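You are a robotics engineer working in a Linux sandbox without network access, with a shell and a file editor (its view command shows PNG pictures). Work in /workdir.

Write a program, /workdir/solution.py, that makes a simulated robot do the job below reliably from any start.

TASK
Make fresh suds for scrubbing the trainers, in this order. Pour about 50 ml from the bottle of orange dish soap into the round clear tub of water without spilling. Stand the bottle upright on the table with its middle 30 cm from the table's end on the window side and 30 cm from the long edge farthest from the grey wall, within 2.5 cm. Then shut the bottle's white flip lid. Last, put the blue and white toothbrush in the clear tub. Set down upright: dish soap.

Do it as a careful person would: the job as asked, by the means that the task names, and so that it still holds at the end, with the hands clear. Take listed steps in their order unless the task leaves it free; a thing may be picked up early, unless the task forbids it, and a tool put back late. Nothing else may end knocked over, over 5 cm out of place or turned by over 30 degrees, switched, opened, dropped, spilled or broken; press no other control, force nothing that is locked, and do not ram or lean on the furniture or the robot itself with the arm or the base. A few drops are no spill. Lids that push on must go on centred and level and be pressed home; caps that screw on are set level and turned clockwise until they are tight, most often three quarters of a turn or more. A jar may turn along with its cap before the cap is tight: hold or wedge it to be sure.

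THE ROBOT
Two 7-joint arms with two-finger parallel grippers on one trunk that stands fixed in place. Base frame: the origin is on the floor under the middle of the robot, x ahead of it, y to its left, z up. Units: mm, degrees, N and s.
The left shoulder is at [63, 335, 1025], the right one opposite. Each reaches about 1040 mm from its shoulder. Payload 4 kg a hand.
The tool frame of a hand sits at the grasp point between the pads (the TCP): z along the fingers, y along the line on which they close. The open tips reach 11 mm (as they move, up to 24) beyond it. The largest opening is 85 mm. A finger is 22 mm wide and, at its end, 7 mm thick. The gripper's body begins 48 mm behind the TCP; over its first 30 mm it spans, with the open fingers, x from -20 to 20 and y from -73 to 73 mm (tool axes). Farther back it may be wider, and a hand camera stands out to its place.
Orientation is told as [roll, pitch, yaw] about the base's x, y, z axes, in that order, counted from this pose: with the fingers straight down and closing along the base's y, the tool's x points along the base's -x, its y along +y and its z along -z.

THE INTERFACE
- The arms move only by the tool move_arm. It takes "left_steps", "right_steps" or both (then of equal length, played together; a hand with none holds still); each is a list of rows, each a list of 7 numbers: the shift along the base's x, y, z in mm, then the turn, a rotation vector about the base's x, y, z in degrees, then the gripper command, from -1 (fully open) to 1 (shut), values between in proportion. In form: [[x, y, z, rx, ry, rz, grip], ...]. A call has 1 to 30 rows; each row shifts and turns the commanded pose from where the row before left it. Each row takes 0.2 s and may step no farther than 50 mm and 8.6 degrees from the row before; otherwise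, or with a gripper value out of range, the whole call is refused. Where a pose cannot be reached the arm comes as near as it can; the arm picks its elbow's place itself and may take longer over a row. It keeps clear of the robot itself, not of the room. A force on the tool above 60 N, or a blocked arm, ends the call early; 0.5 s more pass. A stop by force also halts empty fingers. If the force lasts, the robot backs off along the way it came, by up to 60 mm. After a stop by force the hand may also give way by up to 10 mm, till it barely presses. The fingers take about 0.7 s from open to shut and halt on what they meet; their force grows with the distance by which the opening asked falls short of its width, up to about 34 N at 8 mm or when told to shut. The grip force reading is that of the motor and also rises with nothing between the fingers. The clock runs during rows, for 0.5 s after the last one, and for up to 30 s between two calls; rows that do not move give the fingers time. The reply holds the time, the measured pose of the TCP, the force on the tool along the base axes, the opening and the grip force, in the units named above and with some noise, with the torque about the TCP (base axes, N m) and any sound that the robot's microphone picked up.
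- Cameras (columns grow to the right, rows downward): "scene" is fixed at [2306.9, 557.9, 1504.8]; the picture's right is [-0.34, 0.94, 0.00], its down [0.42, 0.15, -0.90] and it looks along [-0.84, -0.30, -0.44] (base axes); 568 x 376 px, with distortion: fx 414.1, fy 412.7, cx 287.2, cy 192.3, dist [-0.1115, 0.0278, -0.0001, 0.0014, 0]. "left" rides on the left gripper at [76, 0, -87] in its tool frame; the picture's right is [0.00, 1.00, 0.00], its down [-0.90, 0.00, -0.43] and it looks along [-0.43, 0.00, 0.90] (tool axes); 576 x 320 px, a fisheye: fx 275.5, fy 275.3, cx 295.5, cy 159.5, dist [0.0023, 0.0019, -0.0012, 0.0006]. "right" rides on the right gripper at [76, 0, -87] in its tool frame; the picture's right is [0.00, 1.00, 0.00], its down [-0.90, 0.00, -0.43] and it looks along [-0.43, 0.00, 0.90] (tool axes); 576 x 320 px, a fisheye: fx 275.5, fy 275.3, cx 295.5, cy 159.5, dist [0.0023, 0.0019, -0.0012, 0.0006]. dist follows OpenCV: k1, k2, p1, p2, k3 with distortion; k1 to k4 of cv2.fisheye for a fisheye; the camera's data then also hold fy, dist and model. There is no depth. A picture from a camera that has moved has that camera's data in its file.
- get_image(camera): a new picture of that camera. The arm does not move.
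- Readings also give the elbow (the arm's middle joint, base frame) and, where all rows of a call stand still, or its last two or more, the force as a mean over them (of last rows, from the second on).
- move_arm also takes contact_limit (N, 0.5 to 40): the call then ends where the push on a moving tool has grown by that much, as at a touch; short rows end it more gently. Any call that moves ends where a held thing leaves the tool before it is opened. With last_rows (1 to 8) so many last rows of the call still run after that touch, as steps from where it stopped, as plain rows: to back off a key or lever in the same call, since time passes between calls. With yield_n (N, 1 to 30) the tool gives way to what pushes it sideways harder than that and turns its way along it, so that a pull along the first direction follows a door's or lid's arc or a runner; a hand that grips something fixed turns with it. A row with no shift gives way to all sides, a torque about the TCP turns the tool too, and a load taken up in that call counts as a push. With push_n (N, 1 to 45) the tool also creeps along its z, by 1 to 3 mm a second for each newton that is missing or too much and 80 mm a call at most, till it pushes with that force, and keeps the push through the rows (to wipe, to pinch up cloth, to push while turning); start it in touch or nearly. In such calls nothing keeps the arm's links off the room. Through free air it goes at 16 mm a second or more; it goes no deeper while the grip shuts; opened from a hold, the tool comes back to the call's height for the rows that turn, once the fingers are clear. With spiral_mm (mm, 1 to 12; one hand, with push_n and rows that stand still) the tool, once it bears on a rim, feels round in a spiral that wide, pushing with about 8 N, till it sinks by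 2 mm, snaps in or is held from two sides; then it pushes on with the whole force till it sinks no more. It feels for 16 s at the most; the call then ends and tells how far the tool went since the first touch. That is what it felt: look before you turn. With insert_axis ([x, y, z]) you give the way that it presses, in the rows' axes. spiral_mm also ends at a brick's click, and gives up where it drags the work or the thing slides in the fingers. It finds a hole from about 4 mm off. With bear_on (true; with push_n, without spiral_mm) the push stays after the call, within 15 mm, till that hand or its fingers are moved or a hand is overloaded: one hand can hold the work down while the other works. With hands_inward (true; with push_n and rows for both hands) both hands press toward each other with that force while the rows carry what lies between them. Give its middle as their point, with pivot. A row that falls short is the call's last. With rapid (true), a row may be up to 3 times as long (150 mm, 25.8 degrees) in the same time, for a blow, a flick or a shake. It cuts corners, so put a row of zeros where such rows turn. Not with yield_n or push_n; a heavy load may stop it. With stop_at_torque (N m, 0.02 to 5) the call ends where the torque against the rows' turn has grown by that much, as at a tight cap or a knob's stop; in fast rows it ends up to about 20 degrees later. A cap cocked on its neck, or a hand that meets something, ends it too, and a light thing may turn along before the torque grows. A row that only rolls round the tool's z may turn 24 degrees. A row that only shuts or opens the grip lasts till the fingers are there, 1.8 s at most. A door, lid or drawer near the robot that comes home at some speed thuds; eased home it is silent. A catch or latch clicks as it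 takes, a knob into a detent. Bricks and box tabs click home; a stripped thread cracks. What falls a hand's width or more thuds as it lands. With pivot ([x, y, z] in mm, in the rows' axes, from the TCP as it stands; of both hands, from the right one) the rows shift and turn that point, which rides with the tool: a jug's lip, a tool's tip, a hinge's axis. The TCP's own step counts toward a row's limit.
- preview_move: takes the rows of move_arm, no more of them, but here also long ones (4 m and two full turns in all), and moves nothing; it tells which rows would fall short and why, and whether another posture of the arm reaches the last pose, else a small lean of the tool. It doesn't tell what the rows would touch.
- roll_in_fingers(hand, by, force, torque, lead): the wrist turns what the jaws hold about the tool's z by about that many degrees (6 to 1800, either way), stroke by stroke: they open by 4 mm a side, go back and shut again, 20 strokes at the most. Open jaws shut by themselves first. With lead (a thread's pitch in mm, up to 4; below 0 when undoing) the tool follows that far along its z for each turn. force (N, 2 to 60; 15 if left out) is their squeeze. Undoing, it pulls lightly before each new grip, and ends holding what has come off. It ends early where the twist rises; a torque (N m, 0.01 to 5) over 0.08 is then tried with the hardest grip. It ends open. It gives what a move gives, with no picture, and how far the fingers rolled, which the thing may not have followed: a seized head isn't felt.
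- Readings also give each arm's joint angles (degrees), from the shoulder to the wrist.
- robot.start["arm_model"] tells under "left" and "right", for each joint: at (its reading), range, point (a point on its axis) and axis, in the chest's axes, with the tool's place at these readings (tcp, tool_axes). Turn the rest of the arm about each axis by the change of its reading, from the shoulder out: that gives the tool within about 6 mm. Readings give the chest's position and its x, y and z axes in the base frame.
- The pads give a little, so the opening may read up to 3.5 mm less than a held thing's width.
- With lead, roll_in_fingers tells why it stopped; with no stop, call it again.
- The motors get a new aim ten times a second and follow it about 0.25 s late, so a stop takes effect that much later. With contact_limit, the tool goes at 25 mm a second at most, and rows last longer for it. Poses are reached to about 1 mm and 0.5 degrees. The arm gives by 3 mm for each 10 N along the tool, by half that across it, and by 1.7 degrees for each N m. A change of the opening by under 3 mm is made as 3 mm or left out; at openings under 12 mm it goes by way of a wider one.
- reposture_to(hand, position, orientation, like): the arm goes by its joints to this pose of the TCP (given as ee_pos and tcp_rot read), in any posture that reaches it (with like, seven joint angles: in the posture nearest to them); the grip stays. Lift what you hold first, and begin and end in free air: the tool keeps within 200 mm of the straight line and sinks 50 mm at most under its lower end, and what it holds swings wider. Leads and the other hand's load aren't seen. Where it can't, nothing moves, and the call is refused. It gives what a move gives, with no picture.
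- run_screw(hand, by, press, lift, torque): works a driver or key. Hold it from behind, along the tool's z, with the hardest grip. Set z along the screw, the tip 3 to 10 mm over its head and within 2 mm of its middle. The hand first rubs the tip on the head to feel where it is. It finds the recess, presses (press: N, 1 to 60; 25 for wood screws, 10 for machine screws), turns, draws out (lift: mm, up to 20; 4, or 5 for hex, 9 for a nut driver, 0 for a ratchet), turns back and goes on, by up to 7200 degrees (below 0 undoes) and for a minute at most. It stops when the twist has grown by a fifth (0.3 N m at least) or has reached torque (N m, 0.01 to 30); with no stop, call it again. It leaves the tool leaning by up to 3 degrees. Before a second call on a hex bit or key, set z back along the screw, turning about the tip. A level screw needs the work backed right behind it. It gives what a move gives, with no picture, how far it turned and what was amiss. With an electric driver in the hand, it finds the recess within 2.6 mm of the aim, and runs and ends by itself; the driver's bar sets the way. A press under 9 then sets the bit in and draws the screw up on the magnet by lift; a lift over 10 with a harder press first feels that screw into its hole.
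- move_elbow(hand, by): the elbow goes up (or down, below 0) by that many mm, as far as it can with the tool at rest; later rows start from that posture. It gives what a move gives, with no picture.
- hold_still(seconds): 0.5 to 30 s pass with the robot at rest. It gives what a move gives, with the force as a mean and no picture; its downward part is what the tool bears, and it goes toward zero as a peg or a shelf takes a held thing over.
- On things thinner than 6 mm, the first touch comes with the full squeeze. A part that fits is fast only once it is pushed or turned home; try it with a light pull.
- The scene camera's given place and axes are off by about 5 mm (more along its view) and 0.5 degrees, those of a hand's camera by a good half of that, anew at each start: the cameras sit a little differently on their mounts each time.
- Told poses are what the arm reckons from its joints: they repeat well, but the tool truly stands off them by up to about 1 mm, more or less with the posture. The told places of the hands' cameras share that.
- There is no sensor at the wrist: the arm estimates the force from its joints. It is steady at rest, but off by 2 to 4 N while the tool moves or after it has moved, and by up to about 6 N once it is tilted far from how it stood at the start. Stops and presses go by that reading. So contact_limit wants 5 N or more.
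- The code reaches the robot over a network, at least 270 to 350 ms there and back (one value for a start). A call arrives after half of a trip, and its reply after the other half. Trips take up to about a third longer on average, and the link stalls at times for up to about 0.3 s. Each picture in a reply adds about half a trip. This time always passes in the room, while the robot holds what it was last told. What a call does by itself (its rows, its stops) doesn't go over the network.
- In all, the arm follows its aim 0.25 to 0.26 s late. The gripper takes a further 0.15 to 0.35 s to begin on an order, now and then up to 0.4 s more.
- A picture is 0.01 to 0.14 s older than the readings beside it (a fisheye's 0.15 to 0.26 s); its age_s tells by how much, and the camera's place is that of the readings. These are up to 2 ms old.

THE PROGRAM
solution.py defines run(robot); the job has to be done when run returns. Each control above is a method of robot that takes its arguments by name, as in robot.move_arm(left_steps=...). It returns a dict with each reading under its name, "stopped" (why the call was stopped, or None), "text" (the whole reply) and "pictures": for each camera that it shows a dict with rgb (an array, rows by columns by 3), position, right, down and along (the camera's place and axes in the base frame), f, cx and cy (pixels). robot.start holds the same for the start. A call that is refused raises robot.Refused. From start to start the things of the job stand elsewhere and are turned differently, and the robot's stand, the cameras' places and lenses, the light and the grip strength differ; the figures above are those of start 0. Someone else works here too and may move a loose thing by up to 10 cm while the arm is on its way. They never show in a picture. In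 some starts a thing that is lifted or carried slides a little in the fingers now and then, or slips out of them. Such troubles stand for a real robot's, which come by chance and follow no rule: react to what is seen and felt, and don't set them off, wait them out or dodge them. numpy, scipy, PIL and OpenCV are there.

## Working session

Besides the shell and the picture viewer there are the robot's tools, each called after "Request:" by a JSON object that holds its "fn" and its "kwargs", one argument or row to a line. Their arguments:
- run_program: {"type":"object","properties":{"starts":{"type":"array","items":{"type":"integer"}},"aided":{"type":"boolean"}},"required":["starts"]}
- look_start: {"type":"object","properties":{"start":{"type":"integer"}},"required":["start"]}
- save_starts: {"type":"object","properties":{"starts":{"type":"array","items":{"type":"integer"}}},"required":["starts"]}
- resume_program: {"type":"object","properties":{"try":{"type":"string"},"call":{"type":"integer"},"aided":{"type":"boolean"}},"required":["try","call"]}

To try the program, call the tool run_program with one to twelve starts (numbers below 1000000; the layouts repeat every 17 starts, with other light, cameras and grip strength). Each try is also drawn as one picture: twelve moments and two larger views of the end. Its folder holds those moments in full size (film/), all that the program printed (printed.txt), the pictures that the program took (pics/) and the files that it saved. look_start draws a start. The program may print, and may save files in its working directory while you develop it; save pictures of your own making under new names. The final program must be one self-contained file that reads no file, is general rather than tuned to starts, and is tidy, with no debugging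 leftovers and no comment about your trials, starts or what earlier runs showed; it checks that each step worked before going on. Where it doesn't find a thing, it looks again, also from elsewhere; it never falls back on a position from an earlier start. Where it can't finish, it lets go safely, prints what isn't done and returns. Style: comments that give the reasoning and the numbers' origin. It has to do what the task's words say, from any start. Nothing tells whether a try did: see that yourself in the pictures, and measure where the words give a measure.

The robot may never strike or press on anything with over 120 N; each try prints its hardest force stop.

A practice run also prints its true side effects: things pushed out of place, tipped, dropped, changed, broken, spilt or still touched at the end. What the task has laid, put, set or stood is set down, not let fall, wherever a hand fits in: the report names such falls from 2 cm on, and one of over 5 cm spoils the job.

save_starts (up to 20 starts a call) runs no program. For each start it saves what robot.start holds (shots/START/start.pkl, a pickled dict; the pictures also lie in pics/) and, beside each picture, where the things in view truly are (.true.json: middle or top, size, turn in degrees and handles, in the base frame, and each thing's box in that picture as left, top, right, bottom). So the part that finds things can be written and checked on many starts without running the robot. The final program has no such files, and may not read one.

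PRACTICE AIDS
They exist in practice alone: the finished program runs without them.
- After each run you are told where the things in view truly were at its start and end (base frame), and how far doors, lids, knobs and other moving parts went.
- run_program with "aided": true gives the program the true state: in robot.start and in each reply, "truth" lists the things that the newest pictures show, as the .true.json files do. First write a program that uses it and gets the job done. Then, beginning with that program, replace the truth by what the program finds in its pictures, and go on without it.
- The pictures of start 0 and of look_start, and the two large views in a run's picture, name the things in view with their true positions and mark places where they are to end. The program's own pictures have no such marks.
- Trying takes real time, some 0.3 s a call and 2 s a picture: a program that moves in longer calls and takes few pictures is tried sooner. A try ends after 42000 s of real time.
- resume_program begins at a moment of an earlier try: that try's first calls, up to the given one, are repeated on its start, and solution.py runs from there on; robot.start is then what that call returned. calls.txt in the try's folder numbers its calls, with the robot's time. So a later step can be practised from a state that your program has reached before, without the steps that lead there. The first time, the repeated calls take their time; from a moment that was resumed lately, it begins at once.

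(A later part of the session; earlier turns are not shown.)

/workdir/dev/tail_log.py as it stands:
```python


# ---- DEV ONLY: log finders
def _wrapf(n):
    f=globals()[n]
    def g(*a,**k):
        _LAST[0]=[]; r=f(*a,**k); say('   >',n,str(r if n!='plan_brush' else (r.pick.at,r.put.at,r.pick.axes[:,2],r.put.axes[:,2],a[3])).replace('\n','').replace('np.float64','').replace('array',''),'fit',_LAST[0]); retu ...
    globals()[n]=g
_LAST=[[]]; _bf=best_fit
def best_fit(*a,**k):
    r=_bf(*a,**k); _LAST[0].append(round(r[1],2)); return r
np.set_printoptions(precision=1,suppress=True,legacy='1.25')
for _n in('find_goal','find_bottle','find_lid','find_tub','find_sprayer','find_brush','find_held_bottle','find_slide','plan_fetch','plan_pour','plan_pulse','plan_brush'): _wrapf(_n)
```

```bash
cd /workdir; ls; ls dev; cat dev/build.sh; wc -l dev/p*.py
```

```text
__pycache__
dev
pics
runs
shots
solution.py
start0
all_left.jpg
all_right.jpg
all_scene.jpg
big_left.png
big_right.png
big_scene.png
build.sh
c1.py
c2.py
chk.py
d.sh
data.py
e1.py
e2.py
e3.py
e4.py
e5.py
env.py
final_v1.py
final_v2.py
held.pkl
k1.py
lib.py
lv.py
lv2.py
m.jpg
mont.py
p1_base.py
p2_see.py
p3_job.bak5
p3_job.bak6
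p3_job.py
r1.py
r2.py
r3.py
s1.py
s2.py
shows.py
sv.py
t0.py
t1.py
t10.py
t11.py
t12.py
t13.py
t14.py
t15.py
t16.py
t17.py
t18.py
t19.py
t2.py
t20.py
t21.py
t22.py
t23.py
t24.py
t25.py
t26.py
t3.py
t4.py
t5.py
t6.py
t7.py
t8.py
t9.py
tab.py
tail_dry.py
tail_fault.py
tail_lift.py
tail_log.py
tail_pour.py
tail_regrip.py
tail_spy.py
v1.py
v2.py
#!/bin/sh
cd /workdir
cat dev/p1_base.py > solution.py; printf '\n' >> solution.py; cat dev/p2_see.py dev/p3_job.py >> solution.py
case "$1" in dry) cat dev/tail_dry.py dev/tail_log.py dev/tail_spy.py >> solution.py;; fault) cat dev/tail_dry.py dev/tail_fault.py dev/tail_log.py dev/tail_spy.py >> solution.py;; spy) cat dev/tail_pour.py dev/tail_log.py dev/tail_spy.py >> solution.py;; esac
python3 -m py_compile solution.py
  302 dev/p1_base.py
  323 dev/p2_see.py
  653 dev/p3_job.py
 1278 total
```

```bash
cd /workdir; cat dev/p1_base.py
```

```text
"""Make fresh suds: pour the soap, stand the bottle, shut its lid, put the toothbrush in the tub.

The bottle and its place are on the robot's right and the tub is on its left, too
far across for the loaded right arm. So the right hand fetches the bottle and
passes it to the left, which pours while the right hand's camera finds the tub and
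reads the soap's level. The right hand takes the bottle back, stands it and shuts
the lid. The left hand then moves the toothbrush.

Every place comes from this run's pictures; only the sizes of the things and of
the robot are known beforehand. Units: mm, degrees, N, s and ml, in the base frame.
A heading is an angle about the vertical, counted from the base's x toward its y.
"""
import itertools
import math
import warnings
from collections import namedtuple
from contextlib import suppress
from functools import partial

import cv2
import numpy as np
from scipy.spatial.transform import Rotation

# --- The task's own figures
DOSE = 50.0
FROM_EDGES = 300.0
PLACE_TOLERANCE = 25.0

# --- Measured sizes of the table and the things; heights count from a thing's foot.
TABLE = 720.0
BOTTLE_LONG, BOTTLE_SHORT = 42.0, 27.0   # half axes of its oval section
WALL = 1.3
SOAP_FLOOR = 5.5                         # the soap shows from here up
SHOULDER = 200.0                         # the wall is straight up to here
ML_PER_MM = math.pi * (BOTTLE_LONG - WALL) * (BOTTLE_SHORT - WALL) / 1000
CAP_RADIUS, CAP_FOOT, SPOUT = 16.5, 226.5, 254.0
HINGE_OUT, HINGE_UP = 18.5, 248.0        # the lid's hinge lies on the oval's long axis
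LID_THICKNESS = 10.0
TUB_RIM, TUB_FLOOR, TUB_HEIGHT = 68.0, 50.0, 57.0   # two radii and the height
BRUSH_LENGTH, BRUSH_RADIUS = 184.0, 7.0
BRUSH_BLUE = 125.0                       # from the head's tip to the blue handle's middle
SPRAYER_TOP = 235.0                      # the tallest thing near the job but the bottle

# --- How the soap runs
# Tipped over its broad side, the bottle begins to pour when the soap stands just
# over the spout. By its shape that takes 0.104 degrees less for each mm of fill.
ONSET_EMPTY, ONSET_PER_MM = 102.3, 0.104
# As from any small hole, the flow grows as the root of the head, and so of the
# tilt beyond the onset: this many ml a second at one degree (a measured mean).
FLOW = 11.1

# --- The robot
SHOULDERS = {"left": np.array([60.0, 330.0, 1025.0]), "right": np.array([60.0, -330.0, 1025.0])}
WRIST = 310.0                            # from the TCP back to the wrist's middle
FOLDED, REACH = 320.0, 712.0             # shoulder to wrist; the elbow's ends are at 245 and 734
LOADED_LEVER = 1280.0                    # a tenth less than the shoulder's motor can hold up
EYE = np.array([76.0, 0.0, -87.0])       # a hand's camera, in the tool frame
EYE_SLANT = 25.5                         # it looks this far toward the fingers
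OPENING = 85.0
OPEN, SHUT = -1.0, 1.0
ROW_TIME = 0.2
UP = np.array([0.0, 0.0, 1.0])
FINGERS_DOWN = np.diag([-1.0, 1.0, -1.0])   # the tool's axes at roll = pitch = yaw = 0

# The hand as balls (x, y, z, radius in the tool frame): body, wrist, linkage,
# fingers, camera, camera bracket and the box on the side opposite the camera.
HAND_BALLS = np.array(
    [(0, 0, z, 39) for z in range(-115, -250, -30)] + [(0, 0, -275, 52), (0, 0, -310, 55)]
    + [(0, y, -70, 27) for y in (-45, 0, 45)] + [(0, y, -30, 20) for y in (-42, 42)]
    + [(0, y, 0, 15) for y in (-32, 32)] + [(81, 0, -101, 21)]
    + [(56, y, -158, 19) for y in (-32, 0, 32)] + [(-45, 0, -102, 24)], float)

Pose = namedtuple("Pose", "at axes")     # the TCP, and the tool's x, y, z as columns


class Trouble(Exception):
    """A step did not go as it should; the text says what was seen or felt."""


# ------------------------------------------------------------------ geometry

def sin(angle):
    return np.sin(np.radians(angle))


def cos(angle):
    return np.cos(np.radians(angle))


def wrap(angle, period=360.0):
    return (angle + period / 2) % period - period / 2


def unit(vector):
    return np.asarray(vector, float) / np.linalg.norm(vector)


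def toward(heading):
    return np.array([cos(heading), sin(heading), 0.0])


def heading_of(vector):
    return math.degrees(math.atan2(vector[1], vector[0]))


def above(place, height=0.0):
    """The point that high over the table at a place."""
    return np.array([place[0], place[1], TABLE + height])


def apart(one, other):
    return math.hypot(one[0] - other[0], one[1] - other[1])


def rotation(axis, angle):
    return Rotation.from_rotvec(unit(axis) * angle, degrees=True).as_matrix()


def turn_between(first, second):
    return Rotation.from_matrix(second @ first.T).as_rotvec(degrees=True)


def tool_axes(x, z):
    return np.column_stack([x, np.cross(z, x), z])


def jaws_for(opening):
    return 1 - 2 * opening / OPENING


def pointing(heading, dip):
    """Fingers along a heading and that far below level, the camera on top."""
    ahead = toward(heading)
    return tool_axes(ahead * sin(dip) + UP * cos(dip), ahead * cos(dip) - UP * sin(dip))


def looking(eye, target, top=UP):
    """The pose that puts the hand's camera at eye, with top at the picture's top."""
    along = unit(np.subtract(target, eye))
    top = unit(top - along * (along @ top))
    axes = tool_axes(top * cos(EYE_SLANT) - along * sin(EYE_SLANT),
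                     along * cos(EYE_SLANT) + top * sin(EYE_SLANT))
    return Pose(np.asarray(eye, float) - axes @ EYE, axes)


def shifted(pose, by):
    return Pose(pose.at + by, pose.axes)


def backed(pose, distance):
    return shifted(pose, -distance * pose.axes[:, 2])


def between(first, second, share):
    turn = Rotation.from_rotvec(share * turn_between(first.axes, second.axes), degrees=True)
    return Pose(first.at + share * (second.at - first.at), turn.as_matrix() @ first.axes)


def gap_between(first, second):
    """How far two poses differ; a degree counts as the 2 mm that it makes across a hand."""
    turn = turn_between(first.axes, second.axes)
    return max(np.linalg.norm(first.at - second.at), 2 * np.linalg.norm(turn))


def in_reach(side, pose, loaded=False):
    """Whether the arm gets to a pose and, loaded with the bottle, can hold it.

    The shoulder bears the arm's own weight, centred near the wrist, and that of
    hand and bottle, which is about three quarters of it.
    """
    shoulder, wrist = SHOULDERS[side], backed(pose, WRIST).at
    lever = apart(wrist, shoulder) + 0.75 * apart(pose.at, shoulder)
    return (FOLDED <= np.linalg.norm(wrist - shoulder) <= REACH
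            and (not loaded or lever <= LOADED_LEVER))


def hand_balls(side, pose):
    """The hand and the near half of the forearm, which leads toward the shoulder."""
    wrist = backed(pose, WRIST).at
    back = unit(SHOULDERS[side] - wrist)
    forearm = [[*(wrist + back * step), 50 + step / 5] for step in (60, 120, 180)]
    return np.vstack([np.c_[pose.at + HAND_BALLS[:, :3] @ pose.axes.T, HAND_BALLS[:, 3]], forearm])


def clearance(balls, posts):
    """The least gap between balls and upright posts (x, y, radius, height)."""
    if not len(posts):
        return math.inf
    posts = np.asarray(posts)
    beside = np.linalg.norm(balls[:, None, :2] - posts[:, :2], axis=2) - posts[:, 2]
    over = balls[:, 2:3] - TABLE - posts[:, 3]
    gaps = np.where((beside > 0) & (over > 0), np.hypot(beside, over), np.maximum(beside, over))
    return float((gaps - balls[:, 3:]).min())


# ------------------------------------------------------------------ the arms

class Arm:
    """One arm, told in poses instead of rows. Both arms share the newest readings."""

    def __init__(self, robot, side, readings):
        self.robot, self.side, self.readings = robot, side, readings
        self.jaws = OPEN
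        self.heard = ""

    def read(self, name):
        return self.readings[f"{self.side}_{name}"]

    @property
    def pose(self):
        turned = Rotation.from_euler("xyz", self.read("tcp_rot"), degrees=True).as_matrix()
        return Pose(np.array(self.read("ee_pos")), turned @ FINGERS_DOWN)

    def call(self, control, **arguments):
        try:
            reply = getattr(self.robot, control)(**arguments)
        except self.robot.Refused as refusal:
            raise Trouble(f"the {self.side} arm refused {control}: {refusal}") from None
        self.readings.update(reply)
        self.heard += str(reply.get("heard", ""))
        return reply

    def play(self, rows, **options):
        """Play rows, 30 to a call. Returns why they were stopped, or None."""
        rows = [[*map(float, row), self.jaws] for row in rows]
        for first in range(0, len(rows), 30):
            steps = {f"{self.side}_steps": rows[first:first + 30]}
            stopped = self.call("move_arm", **steps, **options)["stopped"]
            if stopped:
                return stopped
        return None

    def rows_through(self, poses, speed, spin):
        """Straight legs that begin and end gently, so that soap doesn't slosh."""
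        rows, last = [], self.pose
        for pose in poses:
            leg = np.r_[pose.at - last.at, turn_between(last.axes, pose.axes)]
            seconds = max(np.linalg.norm(leg[:3]) / speed, np.linalg.norm(leg[3:]) / spin)
            count = max(math.ceil(seconds / ROW_TIME), 1)
            shares = np.ones(count) if count < 4 else np.r_[1, 2, [3] * (count - 2), 2, 1]
            rows += [leg * share for share in shares / shares.sum()]
            last = pose
        return rows

    def move(self, *poses, speed=200.0, spin=38.0):
        """Go through poses in free air, and check that the hand got there.

        Rows shift the commanded pose. After a press that lies beyond the measured
        one, so a second, short move may be needed.
        """
        stopped = self.play(self.rows_through(poses, speed, spin))
        if not stopped and gap_between(self.pose, poses[-1]) > 2:
            stopped = self.play(self.rows_through(poses[-1:], 40, 10))
        miss = gap_between(self.pose, poses[-1])
        if stopped or miss > 6:
            raise Trouble(f"the {self.side} hand ended {miss:.0f} mm off its aim "
                          f"({stopped or 'not stopped'})")

    def feel(self, shift, force, step=3.0):
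        """Creep along a shift until it takes that force. Returns whether it did."""
        count = math.ceil(np.linalg.norm(shift) / step)
        return bool(self.play([np.r_[shift / count, 0, 0, 0]] * count, contact_limit=force))

    def grip(self, jaws):
        """Work the fingers and return their opening."""
        self.jaws = jaws
        self.play([np.zeros(6)])
        return self.read("width")

    def camera_forward(self):
        """Roll the hanging hand until its last joint is at mid-range.

        That puts the camera on the side away from the shoulder and leaves the
        joint half a turn of play either way.
        """
        model = self.robot.start["arm_model"][self.side]
        sense = np.sign(np.dot(model["axis"][6], model["tool_axes"][2]))
        roll = -sense * self.read("joint angles")[6]
        count = math.ceil(abs(roll) / 20) or 1   # pure rolls may turn 24 degrees a row
        self.play([np.r_[0, 0, 0, self.pose.axes[:, 2] * roll / count]] * count)

    def reposture(self, pose, like):
        """Go by the joints. If the arm finds no way, it may find one to a little higher up."""
        with warnings.catch_warnings():          # any of the equal Euler triples will do
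            warnings.simplefilter("ignore")
            angles = Rotation.from_matrix(pose.axes @ FINGERS_DOWN).as_euler("xyz", degrees=True)
        for higher in range(0, 60, 10):
            with suppress(Trouble):
                self.call("reposture_to", hand=self.side, position=(pose.at + UP * higher).tolist(),
                          orientation=angles.tolist(), like=like)
                break
        else:
            raise Trouble(f"the {self.side} arm found no way to its next posture")
        self.move(pose)

    def wait(self, seconds):
        self.call("hold_still", seconds=seconds)

    def look(self):
        return View(self.call("get_image", camera=self.side)["pictures"][self.side])
```

```bash
cd /workdir; cat dev/p2_see.py
```

```text
# ------------------------------------------------------------------ seeing
#
# Each thing is found by laying its known shape over a picture and seeking the
# place where the shape's outline meets the right steps in colour. A fit scores up
# to 1; it is believed above a mark midway between a thing's score and clutter's.

BLACK = 4.3   # the logarithm of a quarter of full brightness

Bottle = namedtuple("Bottle", "foot heading level")   # the heading of its long axis
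Brush = namedtuple("Brush", "tip heading")            # it points with its head


class View:
    """A picture from a hand's fisheye camera, and the way from points to its pixels."""

    def __init__(self, picture):
        self.eye = np.array(picture["position"], float)
        self.axes = np.array([picture["right"], picture["down"], picture["along"]], float)
        self.focal = np.array([picture["f"], picture["fy"]])
        self.centre = np.array([picture["cx"], picture["cy"]])
        self.bend = [*picture["dist"][::-1], 1.0]
        # Logarithms turn shade, exposure and colour cast into offsets, which drop
        # out of a step; the 8 keeps the grain of dark parts small.
        rgb = cv2.GaussianBlur(np.asarray(picture["rgb"], np.float32), (0, 0), 0.6)
        self.colour = np.log(rgb + 8)
        red, green, blue = self.colour.transpose(2, 0, 1)
        self.light = (red + green + blue) / 3
        self.warm = red - blue
        self.green = green - (red + blue) / 2
        # Orange has its green midway between its red and blue. The yellow tub, the
        # green tray and the red pot are warm too, but far from that.
        off_hue = np.maximum(abs(self.green - 0.02) - 0.05, 0)
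        self.orange = np.clip(self.warm - 4 * off_hue, -0.1, 0.7) * (self.light > BLACK)
        # Held up before the wall, the soap may be as dark as a finger, but it is
        # the only warm thing there that isn't green or yellow.
        self.amber = np.clip(self.warm - 3 * np.maximum(self.green - 0.2, 0), -0.2, 0.9)
        # Likewise the toothbrush is cold without being green like the basin on the floor.
        self.blue = np.clip(-self.warm - 2 * np.maximum(self.green - 0.2, 0), -0.1, 1.0)

    def pixels(self, spots):
        seen = (np.asarray(spots) - self.eye) @ self.axes.T
        aside = np.hypot(seen[..., 0], seen[..., 1]) + 1e-9
        angle = np.arctan2(aside, seen[..., 2])
        scale = angle * np.polyval(self.bend, angle ** 2) / aside
        return self.centre + self.focal * seen[..., :2] * scale[..., None]

    def at(self, image, spots):
        """An image's values where points show in it; NaN outside the picture."""
        pixels = self.pixels(spots).astype(np.float32)
        values = cv2.remap(image, pixels.reshape(-1, *pixels.shape[-2:]), None, cv2.INTER_LINEAR,
                           borderValue=(np.nan,) * 3)
        return values.reshape(pixels.shape[:-1] + image.shape[2:])

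    def mean(self, image, spots):
        return np.nan_to_num(self.at(image, spots)).mean(axis=-1)

    def step(self, image, inner, outer, plain):
        """How plainly an image falls across an outline, from -1 to 1.

        Of a colour image, any change counts. No point counts for much more than a
        plain step, so that a long faint edge beats a short strong one.
        """
        fall = np.nan_to_num(self.at(image, inner) - self.at(image, outer))
        if image.ndim == 3:
            fall = np.linalg.norm(fall, axis=-1)
        return np.tanh(fall / plain).mean(axis=-1)


def placed(x, y, heading, ahead, left, z):
    """Points given ahead of and to the left of a place that faces along a heading."""
    return np.stack(np.broadcast_arrays(x + ahead * cos(heading) - left * sin(heading),
                                        y + ahead * sin(heading) + left * cos(heading), z), axis=-1)


def circle(count):
    return np.arange(count) * 360.0 / count


def both_sides(count):
    return np.resize([1.0, -1.0], count)


def best_fit(score, guess, spread, rounds=14):
    """The parameters within guess +- spread that score best, and that score.

    A cloud of candidates is scored at once. The best of them breed the next cloud
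    by steps as large as their own differences, so it shrinks as they come to agree.
    """
    random = np.random.default_rng(0)
    guess, spread = np.asarray(guess, float), np.asarray(spread, float)
    cloud = guess + spread * random.uniform(-1, 1, (5000, len(guess)))
    for _ in range(rounds):
        scores = score(*cloud.T[..., None])
        best = cloud[np.argsort(-scores)[:40]]
        parent, one, other = best[random.integers(len(best), size=(3, 300))]
        brood = parent + (one - other) * random.uniform(0.1, 0.7, (300, 1))
        cloud = np.vstack([best, np.clip(brood, guess - spread, guess + spread)])
    return best[0], float(scores.max())


def find_goal(view):
    """Where the bottle is to stand, or None.

    The window is behind the robot and the grey wall on its left, so the measures
    count from the table's near right corner. There the brown floor is warmer than
    the lilac cloth along both edges.
    """
    along = np.linspace(10, 280, 28)

    def score(x, y, heading):
        spot = partial(placed, x, y, heading, z=TABLE)
        return np.mean([view.step(view.warm, floor, cloth, 0.1) for gap in (3, 10, 25)
                        for floor, cloth in ((spot(along, -gap), spot(along, gap)),
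                                             (spot(-gap, along), spot(gap, along)))], axis=0)

    corner, fit = best_fit(score, [520, -500, 0], [220, 250, 12])
    return placed(*corner, FROM_EDGES, FROM_EDGES, TABLE) if fit > 0.62 else None


def bottle_outline(view, x, y, heading, level, foot=TABLE):
    """How well an upright bottle that is there and is filled so far fits a picture."""
    eye = placed(0, 0, -heading, view.eye[0] - x, view.eye[1] - y, 0)
    along = np.linspace(-0.95, 0.95, 12)

    def edge(image, plain, oval, part, low, high=None):
        # An oval's sides show where the lines of sight graze it.
        ahead, left = eye[..., 0] / oval[0], eye[..., 1] / oval[1]
        graze = np.degrees(np.arccos(1 / np.hypot(ahead, left).clip(1)))
        turn, upward = {"near": (graze * along, -1), "far": (180 + (180 - graze) * along, 1),
                        "sides": (graze * both_sides(len(along)), 0)}[part]
        angle = np.degrees(np.arctan2(left, ahead)) + turn
        height = low if high is None else low + (high - low) * (along + 1) / 2

        def rim(out):
            return placed(x, y, heading, (oval[0] + out) * cos(angle),
                          (oval[1] + out) * sin(angle), foot + height + upward * out)

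        return sum(view.step(image, rim(-gap), rim(gap), plain) for gap in (1.2, 3.5)) / 2

    # The soap's surface is the plainest part, but could lie anywhere along the line
    # of sight; the foot and the cap, whose heights are known, fix the distance.
    wall, cap = np.array([BOTTLE_LONG, BOTTLE_SHORT]), (CAP_RADIUS, CAP_RADIUS)
    return (0.25 * edge(view.orange, 0.25, wall - WALL, "far", level)
            + 0.15 * edge(view.colour, 0.2, wall - WALL, "near", level)
            + 0.15 * edge(view.orange, 0.2, wall - WALL, "sides", SOAP_FLOOR, level)
            + 0.15 * edge(view.colour, 0.2, wall, "sides", level, SHOULDER)
            + 0.15 * edge(view.colour, 0.2, wall - WALL, "near", WALL)
            + 0.10 * edge(view.colour, 0.3, cap, "near", CAP_FOOT)
            + 0.05 * edge(view.colour, 0.3, cap, "sides", CAP_FOOT, HINGE_UP))


def find_bottle(view, guess, spread):
    """The bottle, if it stands upright within spread of a guess; else None."""
    def orange_patch(x, y):
        ring = partial(placed, x, y, circle(18), left=0, z=TABLE + 60)
        return view.step(view.orange, ring(15), ring(70), 0.4)

    near, _ = best_fit(orange_patch, guess[:2], [spread, spread], rounds=3)
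    (x, y, heading, level), fit = best_fit(partial(bottle_outline, view),
                                           [*near, 0, 105], [40, 40, 100, 65])
    return Bottle(above((x, y)), heading, level) if fit > 0.56 else None


def find_slide(view, bottle):
    """How far a lifted bottle has slid down, as the hand that has it sees it; or None.

    The fingers hide half of its outline, but the cap and the soap's surface show.
    """
    def score(x, y, heading, slide):
        return bottle_outline(view, x, y, heading, bottle.level, bottle.foot[2] - slide)

    (*_, slide), fit = best_fit(score, [*bottle.foot[:2], bottle.heading, 20], [3, 3, 15, 40],
                                rounds=8)
    return slide if fit > 0.25 else None


def find_lid(view, bottle):
    """The heading from the lid's hinge across the cap, and how far the lid stands open."""
    def score(front, x, y, angle):
        def ring(radius):
            out = HINGE_OUT + radius * cos(circle(24))
            return placed(x, y, front, out * cos(angle) - LID_THICKNESS * sin(angle) - HINGE_OUT,
                          radius * sin(circle(24)),
                          TABLE + HINGE_UP + out * sin(angle) + LID_THICKNESS * cos(angle))

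        rim = sum(view.step(view.colour, ring(CAP_RADIUS - gap), ring(CAP_RADIUS + gap), 0.2)
                  for gap in (1.0, 2.5)) / 2
        tint = np.ptp(view.at(view.colour, ring(CAP_RADIUS / 2)), axis=-1)   # white has none
        return rim - 2 * np.nan_to_num(tint, nan=1).mean(axis=-1)

    fits = {front: best_fit(partial(score, front), [*bottle.foot[:2], 75], [4, 4, 75], rounds=6)
            for front in (bottle.heading, bottle.heading + 180)}
    front = max(fits, key=lambda heading: fits[heading][1])
    return front, fits[front][0][2]


def find_tub(view, guess, spread):
    """The middle of the clear tub's foot, or None.

    Its rim is paler and less blue than the cloth, and has no colour of its own. What
    it holds is darker than its wall, with soap in it or without.
    """
    def score(x, y):
        def ring(radius, height):
            return placed(x, y, circle(36), radius, 0, TABLE + height)

        rim, cloth = ring(TUB_RIM + 1, TUB_HEIGHT), ring(TUB_RIM + 9, TUB_HEIGHT)
        wall, water = ring(TUB_FLOOR + 14, 25), ring(TUB_FLOOR, 25)
        steps = (view.step(view.light, rim, cloth, 0.1) + view.step(view.warm, rim, cloth, 0.05)
                 + view.step(view.light, wall, water, 0.1))
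        return steps / 3 - view.mean(abs(view.green), rim)

    place, fit = best_fit(score, guess[:2], [spread, spread], rounds=8)
    return above(place) if fit > 0.38 else None


def find_sprayer(views, table_edge):
    """The sprayer as posts (x, y, radius, height) to keep clear of, or None.

    Its black head is a bar 98 mm long on a collar. One picture leaves the height of
    a black patch open, so a point counts only if it is black in every view. The
    fingers are black too, but from the lookouts they show short of the table's edge.
    """
    def score(x, y, heading):
        def black(ahead, left, height):
            spots = placed(x, y, heading, ahead, left, TABLE + height)
            light = np.max([view.at(view.light, spots) for view in views], axis=0)
            return np.nan_to_num((BLACK + 0.3 - light) / 0.5).clip(0, 1).mean(axis=-1)

        return (0.7 * black(np.linspace(-40, 40, 12), 3 * both_sides(12), SPRAYER_TOP - 13)
                + 0.3 * black(0, 0, np.linspace(180, 205, 4))
                - black(62 * cos(circle(18)), 20 * sin(circle(18)), SPRAYER_TOP - 7))

    # It matters where the hands work: 400 mm into the table, across their common part.
    (x, y, heading), fit = best_fit(score, [table_edge + 200, 110, 0], [200, 260, 100])
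    head = [(*placed(x, y, heading, ahead, 0, 0)[:2], 16, SPRAYER_TOP) for ahead in (-35, 0, 35)]
    # The body, 34 mm in radius, stands 8 mm toward one of the head's ends.
    return [(x, y, 42, 160), *head] if fit > 0.6 else None


def find_brush(view, guess, spread, height=BRUSH_RADIUS, slope=0.0):
    """The toothbrush, with the middle of its handle that high and its head down a slope."""
    def blue_patch(x, y):
        return view.mean(view.blue, placed(x, y, circle(12), 7 + 3 * both_sides(12), 0,
                                           TABLE + height))

    patch, _ = best_fit(blue_patch, guess[:2], [spread, spread], rounds=4)

    def line(heading, along, aside, ahead, left=0):
        return placed(*patch, heading, along + ahead * cos(slope), aside + left,
                      TABLE + height - ahead * sin(slope))

    def score(*place):
        # From the handle's middle: blue to 57 mm either way, a white inlay toward
        # the tail, and the white neck from 57 to 97 mm toward the head.
        spots = partial(line, *place)
        handle, side = np.linspace(-50, 50, 12), both_sides(12)
        neck, thumb, inlay = 77 + handle / 3, 30 + handle / 3, -17 + handle / 3
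        return (2 * view.step(view.blue, spots(handle, 4 * side), spots(handle, 12 * side), 0.5)
                + 2 * view.step(view.blue, spots(handle), spots(handle, 25 * side), 0.5)
                + view.step(view.blue, spots(52 * side), spots(62 * side), 0.5)
                + view.step(view.light, spots(neck), spots(neck, 9 * side), 0.2)
                + view.step(view.blue, spots(thumb), spots(inlay), 0.3)) / 7

    # One end at a time, since the handle alone fits nearly as well the wrong way round.
    (heading, _, _), _ = best_fit(score, [0, 0, 0], [200, 60, 12], rounds=6)
    place, fit = max((best_fit(score, [heading + turn, 0, 0], [15, 60, 12], rounds=10)
                      for turn in (0, 180)), key=lambda found: found[1])
    return Brush(line(*place, BRUSH_BLUE), place[0]) if fit > 0.45 else None


def lace_beside(view, brush, from_tip):
    """The share of the fingers' ground beside the toothbrush that is not bare cloth."""
    def ground(along, aside):
        ahead, left = np.meshgrid(-along, np.r_[aside, -aside])
        return view.at(view.warm, placed(*brush.tip[:2], brush.heading, ahead, left, TABLE + 2))

    # The beige lace is warmer than the cloth, which is most of what lies around.
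    cloth = np.nanpercentile(ground(np.arange(0, BRUSH_LENGTH, 4), np.arange(15, 60, 4)), 35)
    under = ground(from_tip + np.arange(-15, 16, 2), np.arange(10, 27, 2))
    return float(np.mean(under > cloth + 0.12))


def find_held_bottle(view, place, heading):
    """The foot, lean and level of a bottle held near a place, or None.

    Its right side faces the camera. It can slide and lean between the pads, but only
    across the line of sight, so the soap's outline tells all three.
    """
    long, short = BOTTLE_LONG - WALL, BOTTLE_SHORT - WALL
    shares = np.linspace(0.15, 0.95, 16)
    round_front = np.linspace(25, 155, 16)
    free_end = np.linspace(20, 45, 16)   # the part of the oval beyond the fingertips

    def score(ahead, up, lean, level):
        def spot(along, aside, height):
            return placed(*place[:2], heading, ahead + along * cos(lean) + height * sin(lean),
                          aside, place[2] + up + height * cos(lean) - along * sin(lean))

        def far_side(out):
            return spot(long + out, 0, level * shares)

        def near_side(out):   # the hand hides what is higher
            return spot(-long - out, 0, 60 * shares)

        def floor(out):
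            return spot(long * cos(round_front), -short * sin(round_front), SOAP_FLOOR - out)

        def surface(out):
            # Seen from below, the soap ends at the surface's near rim; else at its far rim.
            rim = np.sign(view.eye[2] - place[2] - up - level) * short * sin(free_end)
            along = long * cos(free_end)
            return spot(along, rim, level + along * np.tan(np.radians(lean)) + out)

        # The wide gap leads the search to the outline, the narrow ones fix it.
        edges = (0.3, far_side), (0.1, near_side), (0.3, floor), (0.3, surface)
        return sum(weight * view.step(view.amber, edge(-gap), edge(gap), 0.6)
                   for weight, edge in edges for gap in (1.0, 2.0, 8.0)) / 3

    rough, _ = best_fit(score, [0, -25, 0, 100], [35, 60, 15, 55])
    (ahead, up, lean, level), fit = best_fit(score, rough, [3, 3, 3, 4], rounds=10)
    foot = placed(*place[:2], heading, ahead, 0, place[2] + up)
    return (foot, lean, level) if fit > 0.3 else None
```

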